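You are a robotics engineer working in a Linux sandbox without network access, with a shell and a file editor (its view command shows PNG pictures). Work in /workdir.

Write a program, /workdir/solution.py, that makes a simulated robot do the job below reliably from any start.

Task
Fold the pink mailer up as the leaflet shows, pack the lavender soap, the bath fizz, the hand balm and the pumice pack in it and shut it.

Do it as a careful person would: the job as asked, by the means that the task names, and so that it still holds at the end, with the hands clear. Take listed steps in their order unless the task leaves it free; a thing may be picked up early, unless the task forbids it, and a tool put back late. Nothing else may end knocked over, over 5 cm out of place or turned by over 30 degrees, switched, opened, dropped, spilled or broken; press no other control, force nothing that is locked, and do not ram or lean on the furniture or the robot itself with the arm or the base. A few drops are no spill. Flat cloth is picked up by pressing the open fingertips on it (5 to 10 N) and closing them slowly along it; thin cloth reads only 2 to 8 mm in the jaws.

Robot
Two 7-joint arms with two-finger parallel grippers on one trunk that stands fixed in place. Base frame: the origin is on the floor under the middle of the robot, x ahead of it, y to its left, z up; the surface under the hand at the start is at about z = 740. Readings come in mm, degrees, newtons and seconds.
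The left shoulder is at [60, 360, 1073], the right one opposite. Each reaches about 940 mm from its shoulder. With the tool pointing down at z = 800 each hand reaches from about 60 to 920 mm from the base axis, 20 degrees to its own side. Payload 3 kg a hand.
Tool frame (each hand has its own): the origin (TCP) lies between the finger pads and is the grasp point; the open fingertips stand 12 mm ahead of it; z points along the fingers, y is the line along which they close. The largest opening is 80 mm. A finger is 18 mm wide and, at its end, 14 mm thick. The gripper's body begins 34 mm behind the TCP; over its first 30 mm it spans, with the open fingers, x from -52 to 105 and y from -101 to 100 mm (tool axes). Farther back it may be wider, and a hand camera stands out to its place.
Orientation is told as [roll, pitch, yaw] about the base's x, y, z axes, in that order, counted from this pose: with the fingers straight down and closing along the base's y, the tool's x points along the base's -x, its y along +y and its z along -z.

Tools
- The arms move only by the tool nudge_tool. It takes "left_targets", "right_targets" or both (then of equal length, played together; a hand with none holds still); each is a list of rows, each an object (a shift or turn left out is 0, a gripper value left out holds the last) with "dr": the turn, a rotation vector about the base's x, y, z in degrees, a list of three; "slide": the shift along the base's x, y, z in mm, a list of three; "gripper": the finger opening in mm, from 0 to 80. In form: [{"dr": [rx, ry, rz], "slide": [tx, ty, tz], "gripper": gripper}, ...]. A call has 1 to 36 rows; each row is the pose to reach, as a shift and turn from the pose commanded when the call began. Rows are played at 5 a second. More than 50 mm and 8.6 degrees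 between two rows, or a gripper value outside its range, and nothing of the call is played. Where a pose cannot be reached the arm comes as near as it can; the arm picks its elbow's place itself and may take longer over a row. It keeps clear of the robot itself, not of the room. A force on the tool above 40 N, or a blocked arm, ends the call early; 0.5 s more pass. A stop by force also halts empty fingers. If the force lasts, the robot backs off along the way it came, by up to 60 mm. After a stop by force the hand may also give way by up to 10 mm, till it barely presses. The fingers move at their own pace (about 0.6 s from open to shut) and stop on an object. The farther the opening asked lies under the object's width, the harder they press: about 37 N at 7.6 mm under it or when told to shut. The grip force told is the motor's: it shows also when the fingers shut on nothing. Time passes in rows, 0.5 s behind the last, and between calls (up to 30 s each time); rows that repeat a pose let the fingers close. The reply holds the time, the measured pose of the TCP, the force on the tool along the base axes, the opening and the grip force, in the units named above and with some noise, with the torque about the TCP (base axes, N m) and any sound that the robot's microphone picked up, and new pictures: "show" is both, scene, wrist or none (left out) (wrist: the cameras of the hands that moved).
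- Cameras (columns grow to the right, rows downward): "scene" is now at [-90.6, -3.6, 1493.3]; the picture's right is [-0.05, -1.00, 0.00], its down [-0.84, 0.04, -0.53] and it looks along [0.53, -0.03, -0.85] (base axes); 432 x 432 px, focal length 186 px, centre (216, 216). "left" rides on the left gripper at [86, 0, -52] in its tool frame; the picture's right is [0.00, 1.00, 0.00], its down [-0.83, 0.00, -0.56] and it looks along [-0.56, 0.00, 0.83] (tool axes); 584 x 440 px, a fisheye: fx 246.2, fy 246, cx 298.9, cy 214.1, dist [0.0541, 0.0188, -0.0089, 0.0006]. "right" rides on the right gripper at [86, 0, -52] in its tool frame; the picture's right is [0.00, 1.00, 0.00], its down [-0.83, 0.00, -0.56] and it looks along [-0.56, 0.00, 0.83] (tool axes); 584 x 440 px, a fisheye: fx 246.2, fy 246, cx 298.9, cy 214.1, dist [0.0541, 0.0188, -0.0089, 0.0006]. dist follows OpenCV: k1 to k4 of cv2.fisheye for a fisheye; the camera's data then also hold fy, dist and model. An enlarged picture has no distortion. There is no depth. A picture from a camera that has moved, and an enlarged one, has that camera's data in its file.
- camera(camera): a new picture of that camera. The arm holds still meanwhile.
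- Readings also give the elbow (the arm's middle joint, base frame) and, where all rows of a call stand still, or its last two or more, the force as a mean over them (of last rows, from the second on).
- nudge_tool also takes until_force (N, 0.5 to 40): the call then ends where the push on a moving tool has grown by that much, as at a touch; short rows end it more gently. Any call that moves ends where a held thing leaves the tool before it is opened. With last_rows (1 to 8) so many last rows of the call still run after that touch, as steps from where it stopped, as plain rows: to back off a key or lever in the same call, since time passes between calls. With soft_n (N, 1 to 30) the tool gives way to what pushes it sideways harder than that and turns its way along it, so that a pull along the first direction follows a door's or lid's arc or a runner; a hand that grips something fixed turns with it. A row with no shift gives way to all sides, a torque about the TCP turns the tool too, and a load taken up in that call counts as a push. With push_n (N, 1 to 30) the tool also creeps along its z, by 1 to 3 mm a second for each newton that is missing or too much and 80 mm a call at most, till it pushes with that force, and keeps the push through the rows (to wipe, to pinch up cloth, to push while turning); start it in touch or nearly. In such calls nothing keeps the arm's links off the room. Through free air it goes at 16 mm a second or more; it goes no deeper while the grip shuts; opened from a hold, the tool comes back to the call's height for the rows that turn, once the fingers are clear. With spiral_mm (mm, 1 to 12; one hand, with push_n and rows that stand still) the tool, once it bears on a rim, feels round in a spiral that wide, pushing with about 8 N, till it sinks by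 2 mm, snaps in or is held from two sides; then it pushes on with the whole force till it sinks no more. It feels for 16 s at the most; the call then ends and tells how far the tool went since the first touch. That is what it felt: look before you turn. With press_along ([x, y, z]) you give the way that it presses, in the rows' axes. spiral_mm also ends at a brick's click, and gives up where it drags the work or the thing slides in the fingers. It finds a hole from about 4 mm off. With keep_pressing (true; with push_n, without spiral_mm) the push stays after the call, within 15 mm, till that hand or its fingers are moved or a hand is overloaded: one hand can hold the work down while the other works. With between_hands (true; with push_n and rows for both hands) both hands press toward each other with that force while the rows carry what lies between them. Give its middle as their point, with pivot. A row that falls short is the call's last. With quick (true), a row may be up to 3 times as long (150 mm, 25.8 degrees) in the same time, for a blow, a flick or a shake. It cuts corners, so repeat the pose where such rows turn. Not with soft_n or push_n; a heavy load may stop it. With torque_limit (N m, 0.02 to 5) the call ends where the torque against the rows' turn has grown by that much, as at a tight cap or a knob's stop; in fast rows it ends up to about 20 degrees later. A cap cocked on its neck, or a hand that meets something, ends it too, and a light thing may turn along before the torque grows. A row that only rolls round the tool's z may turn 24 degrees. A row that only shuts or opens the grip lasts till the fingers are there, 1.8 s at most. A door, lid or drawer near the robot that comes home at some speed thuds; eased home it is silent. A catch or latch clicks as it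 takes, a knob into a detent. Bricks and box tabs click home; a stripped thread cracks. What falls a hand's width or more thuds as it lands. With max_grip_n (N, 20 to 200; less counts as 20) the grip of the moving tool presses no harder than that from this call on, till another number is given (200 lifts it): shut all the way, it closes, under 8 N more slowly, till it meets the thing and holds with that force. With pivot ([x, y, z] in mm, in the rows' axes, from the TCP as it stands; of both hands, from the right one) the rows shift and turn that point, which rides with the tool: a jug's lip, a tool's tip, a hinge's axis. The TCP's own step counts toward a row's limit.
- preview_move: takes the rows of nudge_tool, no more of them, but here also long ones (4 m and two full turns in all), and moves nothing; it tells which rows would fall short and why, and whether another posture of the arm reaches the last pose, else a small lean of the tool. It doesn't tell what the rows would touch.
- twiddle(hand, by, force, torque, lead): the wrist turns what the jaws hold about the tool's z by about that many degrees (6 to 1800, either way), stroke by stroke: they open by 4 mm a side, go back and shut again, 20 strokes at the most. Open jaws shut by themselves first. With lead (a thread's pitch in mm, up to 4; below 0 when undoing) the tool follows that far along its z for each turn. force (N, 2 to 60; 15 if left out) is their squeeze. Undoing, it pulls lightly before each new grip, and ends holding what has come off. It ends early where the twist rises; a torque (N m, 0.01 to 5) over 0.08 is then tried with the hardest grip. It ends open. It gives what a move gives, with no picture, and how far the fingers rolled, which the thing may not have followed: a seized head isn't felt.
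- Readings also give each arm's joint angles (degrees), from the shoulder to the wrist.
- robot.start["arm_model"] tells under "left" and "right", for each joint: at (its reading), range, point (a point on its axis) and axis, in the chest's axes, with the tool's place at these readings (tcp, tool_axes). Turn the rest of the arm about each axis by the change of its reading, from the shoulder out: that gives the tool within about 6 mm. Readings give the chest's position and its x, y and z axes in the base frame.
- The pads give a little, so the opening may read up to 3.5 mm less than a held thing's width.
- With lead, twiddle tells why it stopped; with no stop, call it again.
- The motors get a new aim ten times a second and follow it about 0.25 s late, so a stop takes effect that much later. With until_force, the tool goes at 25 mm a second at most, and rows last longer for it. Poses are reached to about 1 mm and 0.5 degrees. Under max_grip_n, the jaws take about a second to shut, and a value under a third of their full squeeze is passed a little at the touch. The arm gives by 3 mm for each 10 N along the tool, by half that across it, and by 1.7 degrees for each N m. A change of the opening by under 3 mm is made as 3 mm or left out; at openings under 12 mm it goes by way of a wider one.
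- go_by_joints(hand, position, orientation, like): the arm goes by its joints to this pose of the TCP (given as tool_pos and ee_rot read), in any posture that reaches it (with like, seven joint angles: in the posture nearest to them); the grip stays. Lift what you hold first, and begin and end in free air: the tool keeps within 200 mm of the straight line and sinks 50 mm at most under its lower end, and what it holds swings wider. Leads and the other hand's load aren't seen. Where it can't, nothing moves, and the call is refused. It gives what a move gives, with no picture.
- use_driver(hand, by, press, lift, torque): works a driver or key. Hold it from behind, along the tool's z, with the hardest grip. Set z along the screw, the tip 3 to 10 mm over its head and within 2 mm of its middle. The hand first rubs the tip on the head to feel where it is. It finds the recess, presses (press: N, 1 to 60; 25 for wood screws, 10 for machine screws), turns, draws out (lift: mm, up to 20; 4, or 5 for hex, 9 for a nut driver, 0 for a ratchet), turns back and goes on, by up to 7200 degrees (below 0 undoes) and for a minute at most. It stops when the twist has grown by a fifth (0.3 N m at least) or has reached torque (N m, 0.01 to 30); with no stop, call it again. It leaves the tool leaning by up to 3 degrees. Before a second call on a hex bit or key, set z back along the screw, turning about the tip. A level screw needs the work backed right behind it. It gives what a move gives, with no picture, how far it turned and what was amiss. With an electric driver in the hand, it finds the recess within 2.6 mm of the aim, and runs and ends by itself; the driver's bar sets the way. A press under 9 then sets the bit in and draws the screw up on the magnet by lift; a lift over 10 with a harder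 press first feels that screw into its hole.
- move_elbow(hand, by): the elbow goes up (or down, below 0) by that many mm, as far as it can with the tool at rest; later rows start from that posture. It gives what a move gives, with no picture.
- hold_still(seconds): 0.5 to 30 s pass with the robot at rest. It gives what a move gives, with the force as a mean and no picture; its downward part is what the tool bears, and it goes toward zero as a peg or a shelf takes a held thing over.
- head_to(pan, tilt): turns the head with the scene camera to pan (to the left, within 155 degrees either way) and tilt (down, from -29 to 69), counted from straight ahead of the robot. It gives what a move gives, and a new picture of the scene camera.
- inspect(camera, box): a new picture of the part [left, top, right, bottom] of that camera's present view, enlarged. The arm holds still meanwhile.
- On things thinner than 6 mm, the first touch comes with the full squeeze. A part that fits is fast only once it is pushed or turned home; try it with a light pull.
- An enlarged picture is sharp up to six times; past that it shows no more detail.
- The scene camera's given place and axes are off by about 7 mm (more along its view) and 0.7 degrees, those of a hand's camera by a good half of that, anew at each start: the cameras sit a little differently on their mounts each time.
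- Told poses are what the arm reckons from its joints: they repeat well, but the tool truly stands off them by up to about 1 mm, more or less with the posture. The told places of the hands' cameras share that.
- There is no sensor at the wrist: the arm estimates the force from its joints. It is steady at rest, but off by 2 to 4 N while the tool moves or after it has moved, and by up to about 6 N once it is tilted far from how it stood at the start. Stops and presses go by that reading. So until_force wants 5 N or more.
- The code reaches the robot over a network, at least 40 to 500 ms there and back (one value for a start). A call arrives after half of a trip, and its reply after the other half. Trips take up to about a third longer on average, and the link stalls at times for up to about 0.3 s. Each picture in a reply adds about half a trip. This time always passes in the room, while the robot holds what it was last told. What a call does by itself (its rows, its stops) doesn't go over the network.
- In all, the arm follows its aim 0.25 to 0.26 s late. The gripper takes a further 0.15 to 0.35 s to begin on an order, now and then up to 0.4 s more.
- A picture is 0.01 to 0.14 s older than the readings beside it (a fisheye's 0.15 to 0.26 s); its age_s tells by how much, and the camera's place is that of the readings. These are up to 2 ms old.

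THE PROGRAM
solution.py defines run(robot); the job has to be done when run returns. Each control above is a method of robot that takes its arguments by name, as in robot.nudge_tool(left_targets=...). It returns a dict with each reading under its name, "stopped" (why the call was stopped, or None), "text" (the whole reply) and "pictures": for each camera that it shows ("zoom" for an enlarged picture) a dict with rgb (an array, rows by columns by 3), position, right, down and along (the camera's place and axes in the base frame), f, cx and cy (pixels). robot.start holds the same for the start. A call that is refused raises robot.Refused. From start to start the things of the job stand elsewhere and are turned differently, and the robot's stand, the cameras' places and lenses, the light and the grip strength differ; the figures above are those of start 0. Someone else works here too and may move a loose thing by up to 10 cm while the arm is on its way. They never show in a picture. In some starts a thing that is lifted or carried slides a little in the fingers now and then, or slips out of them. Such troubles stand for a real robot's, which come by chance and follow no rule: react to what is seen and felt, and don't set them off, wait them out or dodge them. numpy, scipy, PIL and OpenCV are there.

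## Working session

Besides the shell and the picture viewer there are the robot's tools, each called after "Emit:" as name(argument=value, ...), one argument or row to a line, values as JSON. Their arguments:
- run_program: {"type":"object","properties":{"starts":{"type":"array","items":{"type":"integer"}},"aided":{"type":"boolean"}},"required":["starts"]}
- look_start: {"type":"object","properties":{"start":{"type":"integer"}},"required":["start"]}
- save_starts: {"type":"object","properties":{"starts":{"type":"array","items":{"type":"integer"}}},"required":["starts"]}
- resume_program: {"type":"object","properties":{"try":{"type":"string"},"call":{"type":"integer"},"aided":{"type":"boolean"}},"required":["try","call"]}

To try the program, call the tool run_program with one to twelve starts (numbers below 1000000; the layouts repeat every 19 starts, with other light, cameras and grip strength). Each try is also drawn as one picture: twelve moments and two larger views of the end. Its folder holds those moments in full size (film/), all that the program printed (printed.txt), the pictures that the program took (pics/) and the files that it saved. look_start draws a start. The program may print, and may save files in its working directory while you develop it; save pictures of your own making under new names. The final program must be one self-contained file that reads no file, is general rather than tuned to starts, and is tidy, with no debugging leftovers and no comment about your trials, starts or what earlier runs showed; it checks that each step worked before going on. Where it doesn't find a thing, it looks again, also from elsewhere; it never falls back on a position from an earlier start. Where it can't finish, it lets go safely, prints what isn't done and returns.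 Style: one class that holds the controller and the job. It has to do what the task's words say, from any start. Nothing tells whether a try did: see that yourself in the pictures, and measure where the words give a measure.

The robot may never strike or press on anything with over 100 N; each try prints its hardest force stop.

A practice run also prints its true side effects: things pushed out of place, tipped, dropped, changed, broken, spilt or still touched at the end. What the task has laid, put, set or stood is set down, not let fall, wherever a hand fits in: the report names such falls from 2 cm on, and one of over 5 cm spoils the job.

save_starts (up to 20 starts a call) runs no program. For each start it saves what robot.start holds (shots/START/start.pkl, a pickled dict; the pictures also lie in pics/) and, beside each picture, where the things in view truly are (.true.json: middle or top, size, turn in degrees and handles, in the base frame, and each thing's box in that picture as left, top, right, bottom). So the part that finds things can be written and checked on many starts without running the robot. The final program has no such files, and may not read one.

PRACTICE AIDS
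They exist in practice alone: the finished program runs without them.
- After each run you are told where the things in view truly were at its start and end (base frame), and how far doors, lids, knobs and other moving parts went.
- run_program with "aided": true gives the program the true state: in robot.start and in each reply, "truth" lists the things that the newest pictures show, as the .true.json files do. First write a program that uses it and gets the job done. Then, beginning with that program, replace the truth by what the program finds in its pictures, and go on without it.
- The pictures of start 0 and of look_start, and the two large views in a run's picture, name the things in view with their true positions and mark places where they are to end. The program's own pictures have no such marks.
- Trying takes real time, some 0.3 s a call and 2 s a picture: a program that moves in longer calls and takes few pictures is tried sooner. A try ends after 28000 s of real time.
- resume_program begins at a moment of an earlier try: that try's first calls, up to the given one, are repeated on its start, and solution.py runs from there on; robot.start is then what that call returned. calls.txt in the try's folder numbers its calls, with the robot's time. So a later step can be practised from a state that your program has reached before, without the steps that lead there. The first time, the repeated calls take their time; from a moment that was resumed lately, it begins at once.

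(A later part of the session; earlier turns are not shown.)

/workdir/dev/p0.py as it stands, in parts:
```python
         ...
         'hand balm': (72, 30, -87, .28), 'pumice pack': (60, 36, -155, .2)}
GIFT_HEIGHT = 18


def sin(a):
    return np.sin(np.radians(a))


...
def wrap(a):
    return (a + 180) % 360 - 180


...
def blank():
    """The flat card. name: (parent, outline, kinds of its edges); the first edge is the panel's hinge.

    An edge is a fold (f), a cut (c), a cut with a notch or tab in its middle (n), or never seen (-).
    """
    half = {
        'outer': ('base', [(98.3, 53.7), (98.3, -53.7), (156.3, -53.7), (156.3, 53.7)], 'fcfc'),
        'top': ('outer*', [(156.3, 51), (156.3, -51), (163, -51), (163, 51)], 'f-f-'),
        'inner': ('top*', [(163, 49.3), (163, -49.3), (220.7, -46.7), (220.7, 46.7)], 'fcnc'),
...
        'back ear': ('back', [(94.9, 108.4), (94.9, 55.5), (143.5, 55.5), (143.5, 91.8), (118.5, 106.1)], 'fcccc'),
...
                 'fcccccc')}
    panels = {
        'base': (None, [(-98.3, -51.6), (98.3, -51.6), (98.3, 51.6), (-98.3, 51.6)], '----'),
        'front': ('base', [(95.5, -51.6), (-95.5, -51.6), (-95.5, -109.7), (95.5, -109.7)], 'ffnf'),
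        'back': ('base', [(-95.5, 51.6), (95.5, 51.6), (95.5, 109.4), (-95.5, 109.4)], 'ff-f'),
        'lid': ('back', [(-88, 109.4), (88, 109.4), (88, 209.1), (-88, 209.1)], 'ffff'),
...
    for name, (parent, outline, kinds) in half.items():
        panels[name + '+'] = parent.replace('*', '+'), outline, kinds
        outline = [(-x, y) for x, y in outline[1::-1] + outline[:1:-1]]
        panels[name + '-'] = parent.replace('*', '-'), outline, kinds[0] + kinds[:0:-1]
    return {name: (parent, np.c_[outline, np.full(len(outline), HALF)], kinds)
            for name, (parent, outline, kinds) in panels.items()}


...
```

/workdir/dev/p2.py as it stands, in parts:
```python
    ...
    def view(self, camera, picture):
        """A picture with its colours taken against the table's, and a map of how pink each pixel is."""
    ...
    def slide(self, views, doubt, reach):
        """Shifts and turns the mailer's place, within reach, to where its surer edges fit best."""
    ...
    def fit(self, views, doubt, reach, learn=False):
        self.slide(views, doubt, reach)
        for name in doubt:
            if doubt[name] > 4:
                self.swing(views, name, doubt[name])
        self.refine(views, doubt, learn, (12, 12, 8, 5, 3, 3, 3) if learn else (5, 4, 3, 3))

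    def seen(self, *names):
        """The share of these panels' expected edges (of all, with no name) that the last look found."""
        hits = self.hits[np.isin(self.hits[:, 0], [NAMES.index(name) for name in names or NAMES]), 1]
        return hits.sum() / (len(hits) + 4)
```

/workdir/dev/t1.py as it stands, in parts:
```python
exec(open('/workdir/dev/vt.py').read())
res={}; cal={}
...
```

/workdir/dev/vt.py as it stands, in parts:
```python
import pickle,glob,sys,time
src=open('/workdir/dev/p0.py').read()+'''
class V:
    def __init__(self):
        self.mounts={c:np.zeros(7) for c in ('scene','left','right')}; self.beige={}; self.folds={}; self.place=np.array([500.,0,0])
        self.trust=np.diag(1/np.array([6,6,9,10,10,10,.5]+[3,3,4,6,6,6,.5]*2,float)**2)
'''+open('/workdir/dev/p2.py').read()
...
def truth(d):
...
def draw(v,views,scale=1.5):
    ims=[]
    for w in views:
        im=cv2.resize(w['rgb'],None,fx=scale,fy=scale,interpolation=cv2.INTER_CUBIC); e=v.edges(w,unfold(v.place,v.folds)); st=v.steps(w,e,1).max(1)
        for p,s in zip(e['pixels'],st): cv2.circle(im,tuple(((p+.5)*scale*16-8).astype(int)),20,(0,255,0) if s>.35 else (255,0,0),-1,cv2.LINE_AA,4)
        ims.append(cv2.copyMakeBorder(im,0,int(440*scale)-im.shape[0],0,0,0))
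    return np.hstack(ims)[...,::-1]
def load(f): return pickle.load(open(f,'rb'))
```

```bash
cd /workdir; python3 - <<'E'
s=open('dev/p0.py').read()
s=s.replace("(-95.5, -109.7), (95.5, -109.7)","(-95.5, -109.9), (95.5, -109.9)").replace("(94.9, 108.4), (94.9, 55.5), (143.5, 55.5), (143.5, 91.8), (118.5, 106.1)","(94.9, 108.9), (94.9, 55.5), (143.5, 55.5), (143.5, 91.8), (118.5, 106.5)")
s=s.replace("GIFT_HEIGHT = 18\n","""GIFT_HEIGHT = 18

# A camera's error: shift (mm) and turn (mrad) in its own axes, and how far pink bleeds over an edge (px).
MOUNT_DOUBT = {'scene': (6, 6, 11, 10, 10, 10, .5), 'left': (4, 4, 6, 6, 6, 6, .5), 'right': (4, 4, 6, 6, 6, 6, .5)}
WOBBLE = {'scene': (0, 0, 0, .1, .1, 0, .1), 'left': (.4, .4, .4, 2, 2, 2, .15), 'right': (.4, .4, .4, 2, 2, 2, .15)}
""")
open('dev/p0.py','w').write(s)
s=open('dev/vt.py').read()
s=s.replace("np.array([6,6,9,10,10,10,.5]+[3,3,4,6,6,6,.5]*2,float)","np.ravel(list(MOUNT_DOUBT.values()))")
open('dev/vt.py','w').write(s)
E
python3 dev/t1.py | grep calib | cut -c1-60; cat > dev/t2.py <<'E'
exec(open('/workdir/dev/vt.py').read())
cal=load('dev/cal.pkl'); rows=[]; rng=np.random.default_rng(0)
def test(v,f,folds,doubt,reach=16,learn=False,show=True,off=8):
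    d=load(f); views=[v.view(c,p) for c,p in d['pics'].items()]; tp,tf=truth(d)
    v.place=tp+rng.uniform(-1,1,3)*[off,off,off/3]; v.folds=dict(folds); t0=time.time(); v.fit(views,doubt,reach,learn)
    e=v.place-tp; e[2]=wrap(e[2])
    print(f[5:-4],e,'seen %.2f n %d %.2fs'%(v.seen(),len(v.hits),time.time()-t0),' '.join('%s=%.0f/%s(%.1f)'%(n,v.folds[n],'%.0f'%tf[n] if n in tf else '?',v.seen(n)) for n in doubt))
    if show: rows.append(draw(v,views,1.2))
if __name__=='__main__' and len(sys.argv)<2:
  for r in ('5','8','10','13'):
    r='runs/055_start'+r; v=V(); v.mounts,v.beige=cal[r]
    for f in sorted(glob.glob(r+'/c*reheld.pkl')): test(v,f,{'front':45},{'front':20},show=r.endswith('t5'))
    for f in sorted(glob.glob(r+'/c*walls.pkl')): test(v,f,{'front':80,'back':75,'lid':-8},{'front':25,'back':25,'lid':12},reach=30,off=20)
  cv2.imwrite('pics/a.png',np.vstack(rows))
E
python3 dev/t2.py
```

```text
  calib    [ 1.1  1.1 -0.1] seen 0.87 n 581 [ -1.2  -3.  -10
  calib    [-0.7  0.6 -0. ] seen 0.88 n 577 [-0.5 -5.4 -3.1 
  calib    [-0.8 -0.9 -0. ] seen 0.88 n 601 [  6.2  -3.1 -10
  calib    [-0.4 -1.5 -0.2] seen 0.87 n 580 [  1.7  -7.7 -22
  calib    [ 1.  -0.8  0.1] seen 0.73 n 598 [ 0.3  3.8  3.1 
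055_start5/c10_reheld [17.4 -0.1  0.8] seen 0.22 n 332 0.15s front=50/49(0.5)
055_start8/c10_reheld [9.2 5.9 1.7] seen 0.22 n 333 0.15s front=55/47(0.4)
055_start10/c09_reheld [0.9 1.5 0.1] seen 0.43 n 314 0.15s front=52/50(0.4)
055_start10/c10_walls [-0.4  0.5 -0.1] seen 0.64 n 482 0.40s front=84/84(0.6) back=77/78(0.0) lid=-7/-9(0.4)
055_start13/c09_reheld [21.  -6.2 -2.3] seen 0.16 n 330 0.15s front=51/45(0.2)
055_start13/c10_walls [-0.4 -1.1 -0.1] seen 0.65 n 509 0.38s front=84/84(0.5) back=78/79(0.0) lid=-8/-11(0.4)
```

View /workdir/pics/a.png

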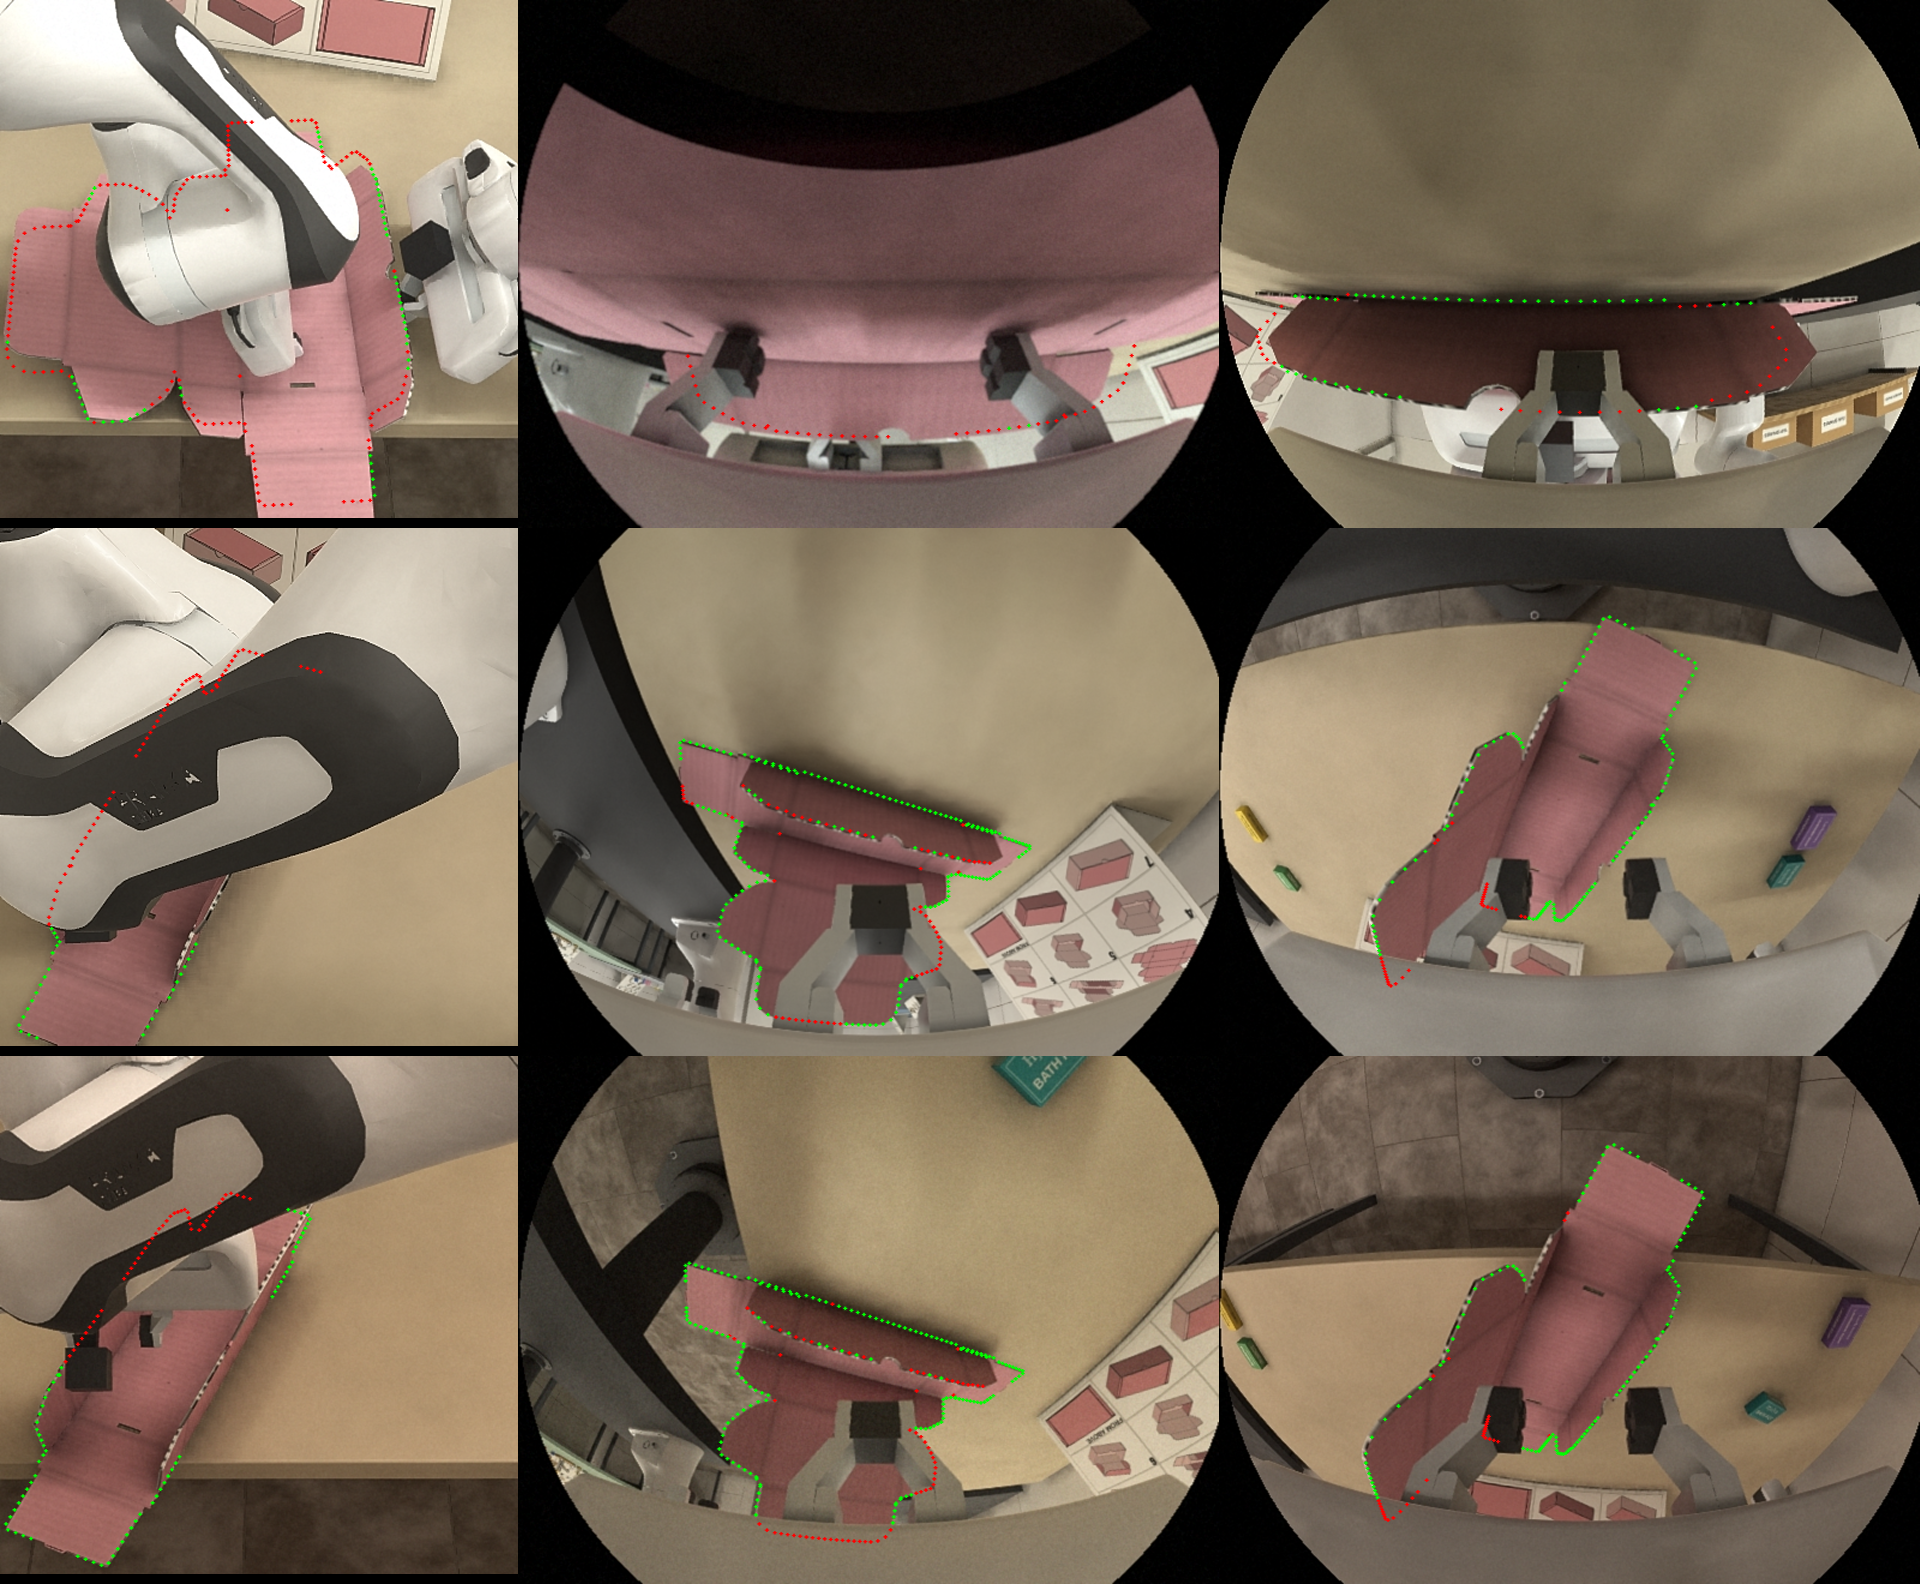

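```bash
cd /workdir; cat > dev/t3.py <<'E'
import sys; sys.argv.append('x')
exec(open('/workdir/dev/t2.py').read())
for r in ('5','8','13'):
    r='runs/055_start'+r; v=V(); v.mounts,v.beige=cal[r]
    for f in sorted(glob.glob(r+'/c*reheld.pkl')):
        d=load(f); views=[v.view(c,p) for c,p in d['pics'].items()]; v.place,v.folds=truth(d); print(v.place,v.folds,d['truth']['pink mailer'],d['B'][:2,3]); rows.append(draw(v,views,1.2))
        v.slide(views,{'front':20},16); print(v.place)
cv2.imwrite('pics/a.png',np.vstack(rows))
E
python3 dev/t3.py
```

```text
[476.8 -69.5   2.5] {'front': 49.0, 'back': 14.3, 'front ear-': 0.1, 'outer-': 0.9, 'back ear-': 0.5, 'outer+': 0.8, 'back ear+': 0.0, 'lid': 0.1, 'top-': 0.0, 'front ear+': 0.0} {'name': 'pink mailer', 'centre': [477.0, -70.0, 742.0], 'size': [196.0, 103.0, 3.0], 'yaw': 2.0, 'tilt': 0, 'foot_top_z': [740.0, 743.0]} [474.7 -67.7]
[476.8 -71.8   2.5]
[458.  -62.2  -1.1] {'front': 46.6, 'back': 16.4, 'front ear-': 0.0, 'outer-': 0.9, 'back ear-': 0.0, 'outer+': 0.9, 'back ear+': 0.0, 'lid': 0.2, 'front ear+': 0.0, 'top-': 0.0} {'name': 'pink mailer', 'centre': [458.0, -62.0, 743.0], 'size': [196.0, 103.0, 3.0], 'yaw': -1.0, 'tilt': 1, 'foot_top_z': [740.0, 745.0]} [457.5 -59. ]
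[458.  -62.2  -1.1]
[ 577.1   59.4 -178.5] {'front': 45.3, 'back': 16.5, 'front ear+': 0.1, 'outer+': 0.9, 'back ear+': 0.0, 'outer-': 0.8, 'back ear-': 0.0, 'lid': 0.1, 'front ear-': 0.0, 'top+': 0.0} {'name': 'pink mailer', 'centre': [577.0, 60.0, 743.0], 'size': [196.0, 103.0, 3.0], 'yaw': -178.0, 'tilt': 1, 'foot_top_z': [740.0, 745.0]} [575.5  59. ]
[ 574.8   57.2 -178.5]
```

View /workdir/pics/a.png

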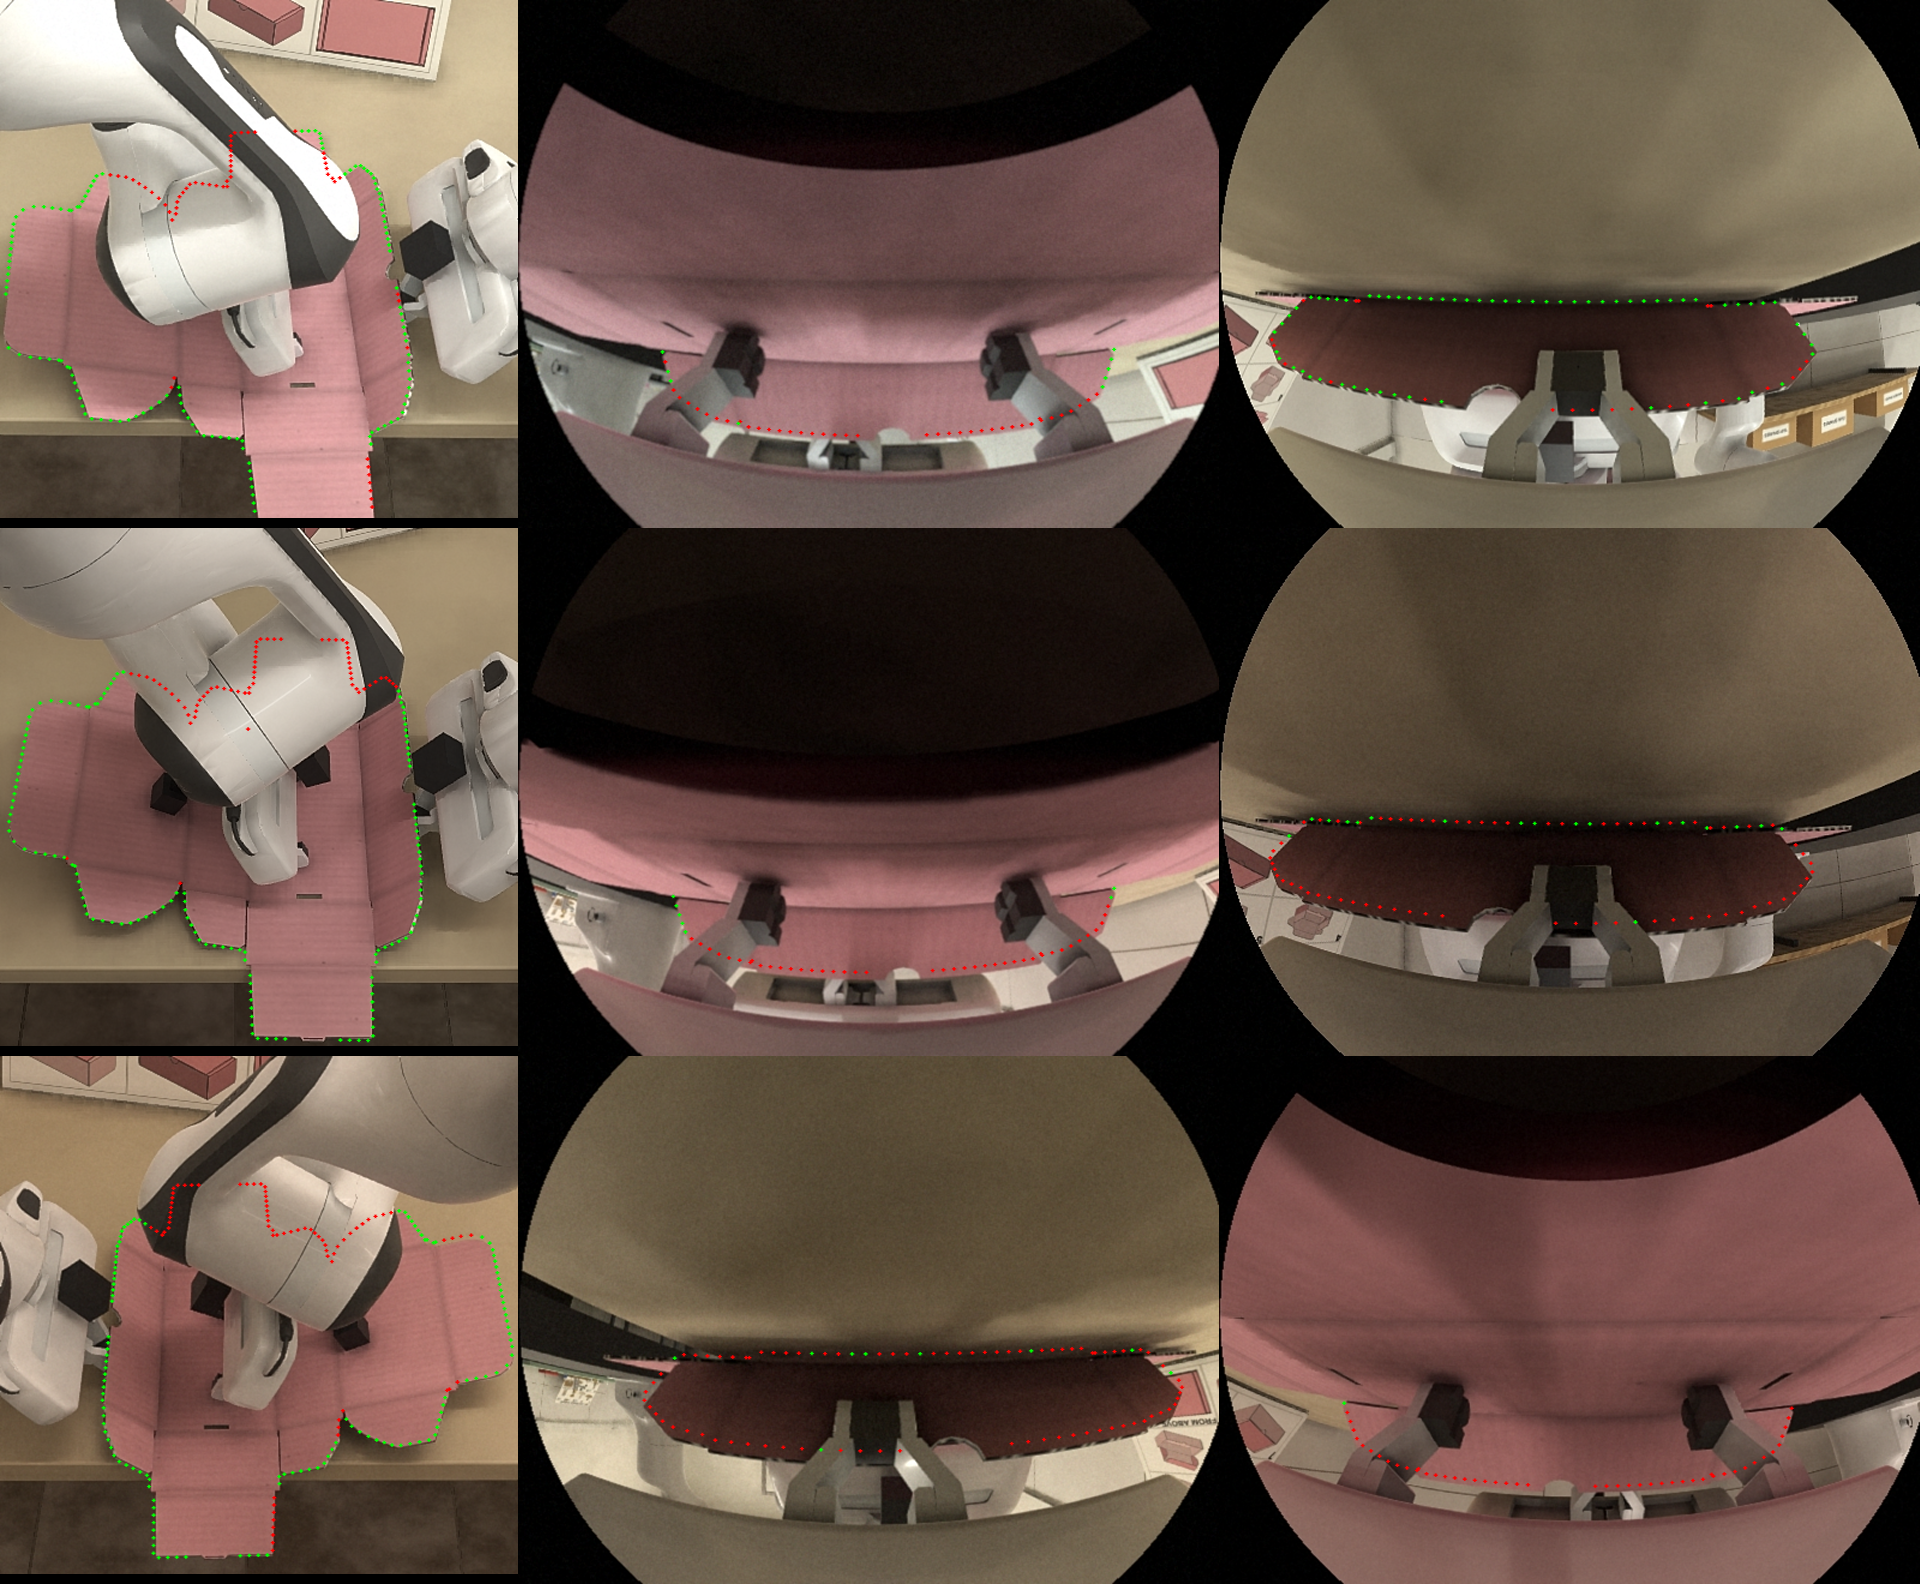

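```bash
cd /workdir; ls; ls dev; wc -l dev/*.py; cat dev/p0.py
```

```text
__pycache__
dev
mk.sh
pics
runs
shots
solution.py
start0
survey.py
arm.py
cal.pkl
col.py
e1.py
e2.py
e3.py
e4.py
e5.py
e6.py
e7.py
e8.py
frames.json
job.py
job_053.py
lib0.py
mock.py
p0.py
p2.py
r.py
r_053.py
sheet.py
t1.py
t1b.py
t2.py
t3.py
tail.py
top.py
v1.py
v2.py
v3.py
vt.py
   14 dev/arm.py
   23 dev/col.py
   25 dev/e1.py
   20 dev/e2.py
   24 dev/e3.py
   38 dev/e4.py
   24 dev/e5.py
   31 dev/e6.py
   22 dev/e7.py
    5 dev/e8.py
  270 dev/job.py
  194 dev/job_053.py
  117 dev/lib0.py
   35 dev/mock.py
  174 dev/p0.py
  158 dev/p2.py
   12 dev/r.py
   17 dev/r_053.py
   15 dev/sheet.py
   21 dev/t1.py
   21 dev/t1b.py
   14 dev/t2.py
    8 dev/t3.py
    4 dev/tail.py
   13 dev/top.py
   18 dev/v1.py
   15 dev/v2.py
   22 dev/v3.py
   31 dev/vt.py
 1385 total
"""Folds the pink mailer, packs the four gifts into it and shuts it.

Lengths are in mm, angles in degrees. The mailer's frame has its origin on the table under the
middle of the base, X along the front wall and Y toward the lid. Most steps are written for one
side and mirrored in X for the other.
"""
import itertools

import cv2
import numpy as np
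from scipy.ndimage import maximum_filter1d
from scipy.spatial.transform import Rotation

TABLE = 740.0
HALF = 1.4  # half the card's thickness
SIDE = {'left': 1, 'right': -1}
DOWN = np.diag([-1.0, 1.0, -1.0])
MIRROR_X, MIRROR_Y = np.diag([-1.0, 1, 1, 1]), np.diag([1.0, -1, 1, 1])

# name: length, width, hue and least strength of its colour against the table's
GIFTS = {'lavender soap': (70, 44, 76, .36), 'bath fizz': (62, 40, 168, .3),
         'hand balm': (72, 30, -87, .28), 'pumice pack': (60, 36, -155, .2)}
GIFT_HEIGHT = 18

# A camera's error: shift (mm) and turn (mrad) in its own axes, and how far pink bleeds over an edge (px).
MOUNT_DOUBT = {'scene': (6, 6, 11, 10, 10, 10, .5), 'left': (4, 4, 6, 6, 6, 6, .5), 'right': (4, 4, 6, 6, 6, 6, .5)}
WOBBLE = {'scene': (0, 0, 0, .1, .1, 0, .1), 'left': (.4, .4, .4, 2, 2, 2, .15), 'right': (.4, .4, .4, 2, 2, 2, .15)}


def sin(a):
    return np.sin(np.radians(a))


def cos(a):
    return np.cos(np.radians(a))


def wrap(a):
    return (a + 180) % 360 - 180


def unit(v):
    v = np.asarray(v, float)
    return v / (np.linalg.norm(v, axis=-1, keepdims=True) + 1e-12)


def turn(axis, angle):
    return Rotation.from_rotvec(unit(axis) * angle, degrees=True).as_matrix()


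def frame(position=(0, 0, 0), axes=np.eye(3)):
    M = np.eye(4)
    M[:3, 3], M[:3, :3] = position, axes
    return M


def about(point, axis, angle):
    R = turn(axis, angle)
    return frame(point - R @ np.asarray(point, float), R)


def on_table(x, y, yaw):
    return frame((x, y, TABLE), turn((0, 0, 1), yaw))


def moved(M, points):
    return np.asarray(points, float) @ M[:3, :3].T + M[:3, 3]


def blank():
    """The flat card. name: (parent, outline, kinds of its edges); the first edge is the panel's hinge.

    An edge is a fold (f), a cut (c), a cut with a notch or tab in its middle (n), or never seen (-).
    """
    half = {
        'outer': ('base', [(98.3, 53.7), (98.3, -53.7), (156.3, -53.7), (156.3, 53.7)], 'fcfc'),
        'top': ('outer*', [(156.3, 51), (156.3, -51), (163, -51), (163, 51)], 'f-f-'),
        'inner': ('top*', [(163, 49.3), (163, -49.3), (220.7, -46.7), (220.7, 46.7)], 'fcnc'),
        'front ear': ('front', [(94.9, -55.5), (94.9, -108.4), (118.5, -106.1), (143.5, -91.8), (143.5, -55.5)], 'fcccc'),
        'back ear': ('back', [(94.9, 108.9), (94.9, 55.5), (143.5, 55.5), (143.5, 91.8), (118.5, 106.5)], 'fcccc'),
        'wing': ('lid', [(86.9, 204.3), (86.9, 113), (104, 117), (112, 123), (125, 137), (137, 155.5), (137, 186.9)],
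                 'fcccccc')}
    panels = {
        'base': (None, [(-98.3, -51.6), (98.3, -51.6), (98.3, 51.6), (-98.3, 51.6)], '----'),
        'front': ('base', [(95.5, -51.6), (-95.5, -51.6), (-95.5, -109.9), (95.5, -109.9)], 'ffnf'),
        'back': ('base', [(-95.5, 51.6), (95.5, 51.6), (95.5, 109.4), (-95.5, 109.4)], 'ff-f'),
        'lid': ('back', [(-88, 109.4), (88, 109.4), (88, 209.1), (-88, 209.1)], 'ffff'),
        'tuck': ('lid', [(-83.7, 209.1), (83.7, 209.1), (83.7, 241), (80.7, 251.6), (72.7, 259.6), (62, 262.6),
                         (-62, 262.6), (-72.7, 259.6), (-80.7, 251.6), (-83.7, 241)], 'fccccccccc')}
    for name, (parent, outline, kinds) in half.items():
        panels[name + '+'] = parent.replace('*', '+'), outline, kinds
        outline = [(-x, y) for x, y in outline[1::-1] + outline[:1:-1]]
        panels[name + '-'] = parent.replace('*', '-'), outline, kinds[0] + kinds[:0:-1]
    return {name: (parent, np.c_[outline, np.full(len(outline), HALF)], kinds)
            for name, (parent, outline, kinds) in panels.items()}


PANELS = blank()
NAMES = list(PANELS)


def edge_samples(step=7):
    """Points along the card's edges: panel number, place, direction of the edge, whether it is cut."""
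    rows = []
    for k, (_, outline, kinds) in enumerate(PANELS.values()):
        for a, b, kind in zip(outline, np.roll(outline, -1, 0), kinds):
            length = np.linalg.norm(b - a)
            count = max(int(length / step), 1)
            rows += [(k, a + (b - a) * t, unit(b - a), kind != 'f') for t in (np.arange(count) + .5) / count
                     if kind != '-' and not (kind == 'n' and abs(t - .5) * length < 15)]
    return [np.array(column) for column in zip(*rows)]


EDGE_PANEL, EDGE_POINT, EDGE_WAY, EDGE_CUT = edge_samples()


def carried_by(name):
    """Numbers of the panels that turn with this panel's hinge."""
    return [NAMES.index(name)] + [k for child in NAMES if PANELS[child][0] == name for k in carried_by(child)]


def unfold(place, folds):
    """Each panel's move from the flat card to the base frame."""
    frames = {}
    for name, (parent, outline, _) in PANELS.items():
        frames[name] = frames[parent] if parent else on_table(*place)
        if folds.get(name):
            frames[name] = frames[name] @ about(outline[0], outline[1] - outline[0], folds[name])
    return np.array(list(frames.values()))


def first_hit(frames, eye, points):
    """How far beyond each point the ray from the eye first meets the card."""
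    nearest = np.full(len(points), np.inf)
    for M, (_, outline, _) in zip(frames, PANELS.values()):
        start, ray = (eye - M[:3, 3]) @ M[:3, :3], unit(points - eye) @ M[:3, :3]
        reach = (HALF - start[2]) / (ray[:, 2] + 1e-9)
        spot = start[:2] + reach[:, None] * ray[:, :2]
        normals = (np.roll(outline, -1, 0) - outline)[:, 1::-1] * [1, -1]
        inside = (spot @ normals.T <= (normals * outline[:, :2]).sum(1)).all(1) & (reach > 0)
        nearest = np.where(inside, np.minimum(nearest, reach), nearest)
    return nearest - np.linalg.norm(points - eye, axis=1)


def project(view, points):
    """Pixels of base-frame points; view['error'] is the camera's shift (mm) and turn (mrad) on its mount."""
    p = (points - view['position']) @ view['axes'].T - view['error'][:3]
    x, y, z = np.moveaxis(p + np.cross(view['error'][3:6] / 1000, p), -1, 0)
    if view.get('model') == 'fisheye':
        radius = np.hypot(x, y) + 1e-9
        angle = np.minimum(np.arctan2(radius, z), 1.6)
        scale = angle * np.polyval([*view['dist'][::-1], 1], angle ** 2) / radius
    else:
        scale = 1 / np.maximum(z, 1)
    return np.stack([view['cx'] + view['f'] * x * scale, view['cy'] + view.get('fy', view['f']) * y * scale], -1) - .5


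def eye_of(view):
    return view['position'] + view['error'][:3] @ view['axes']


def sample(image, pixels, outside=0):
    shape, pixels = pixels.shape[:-1], pixels.astype(np.float32).reshape(len(pixels), -1, 2)
    values = cv2.remap(image, pixels, None, cv2.INTER_LINEAR, borderValue=(outside,) * 4)
    return values.reshape(shape + image.shape[2:])


def plane(xs, ys, height=0):
    return np.stack([*np.meshgrid(xs, ys, indexing='ij'), np.full((len(xs), len(ys)), TABLE + height)], -1)


def chroma(rgb):
    logs = np.log(rgb.astype(np.float32) + 6)
    return np.stack([logs[..., 0] - logs[..., 1], logs[..., 2] - logs[..., 1], logs[..., 1]], -1)
```

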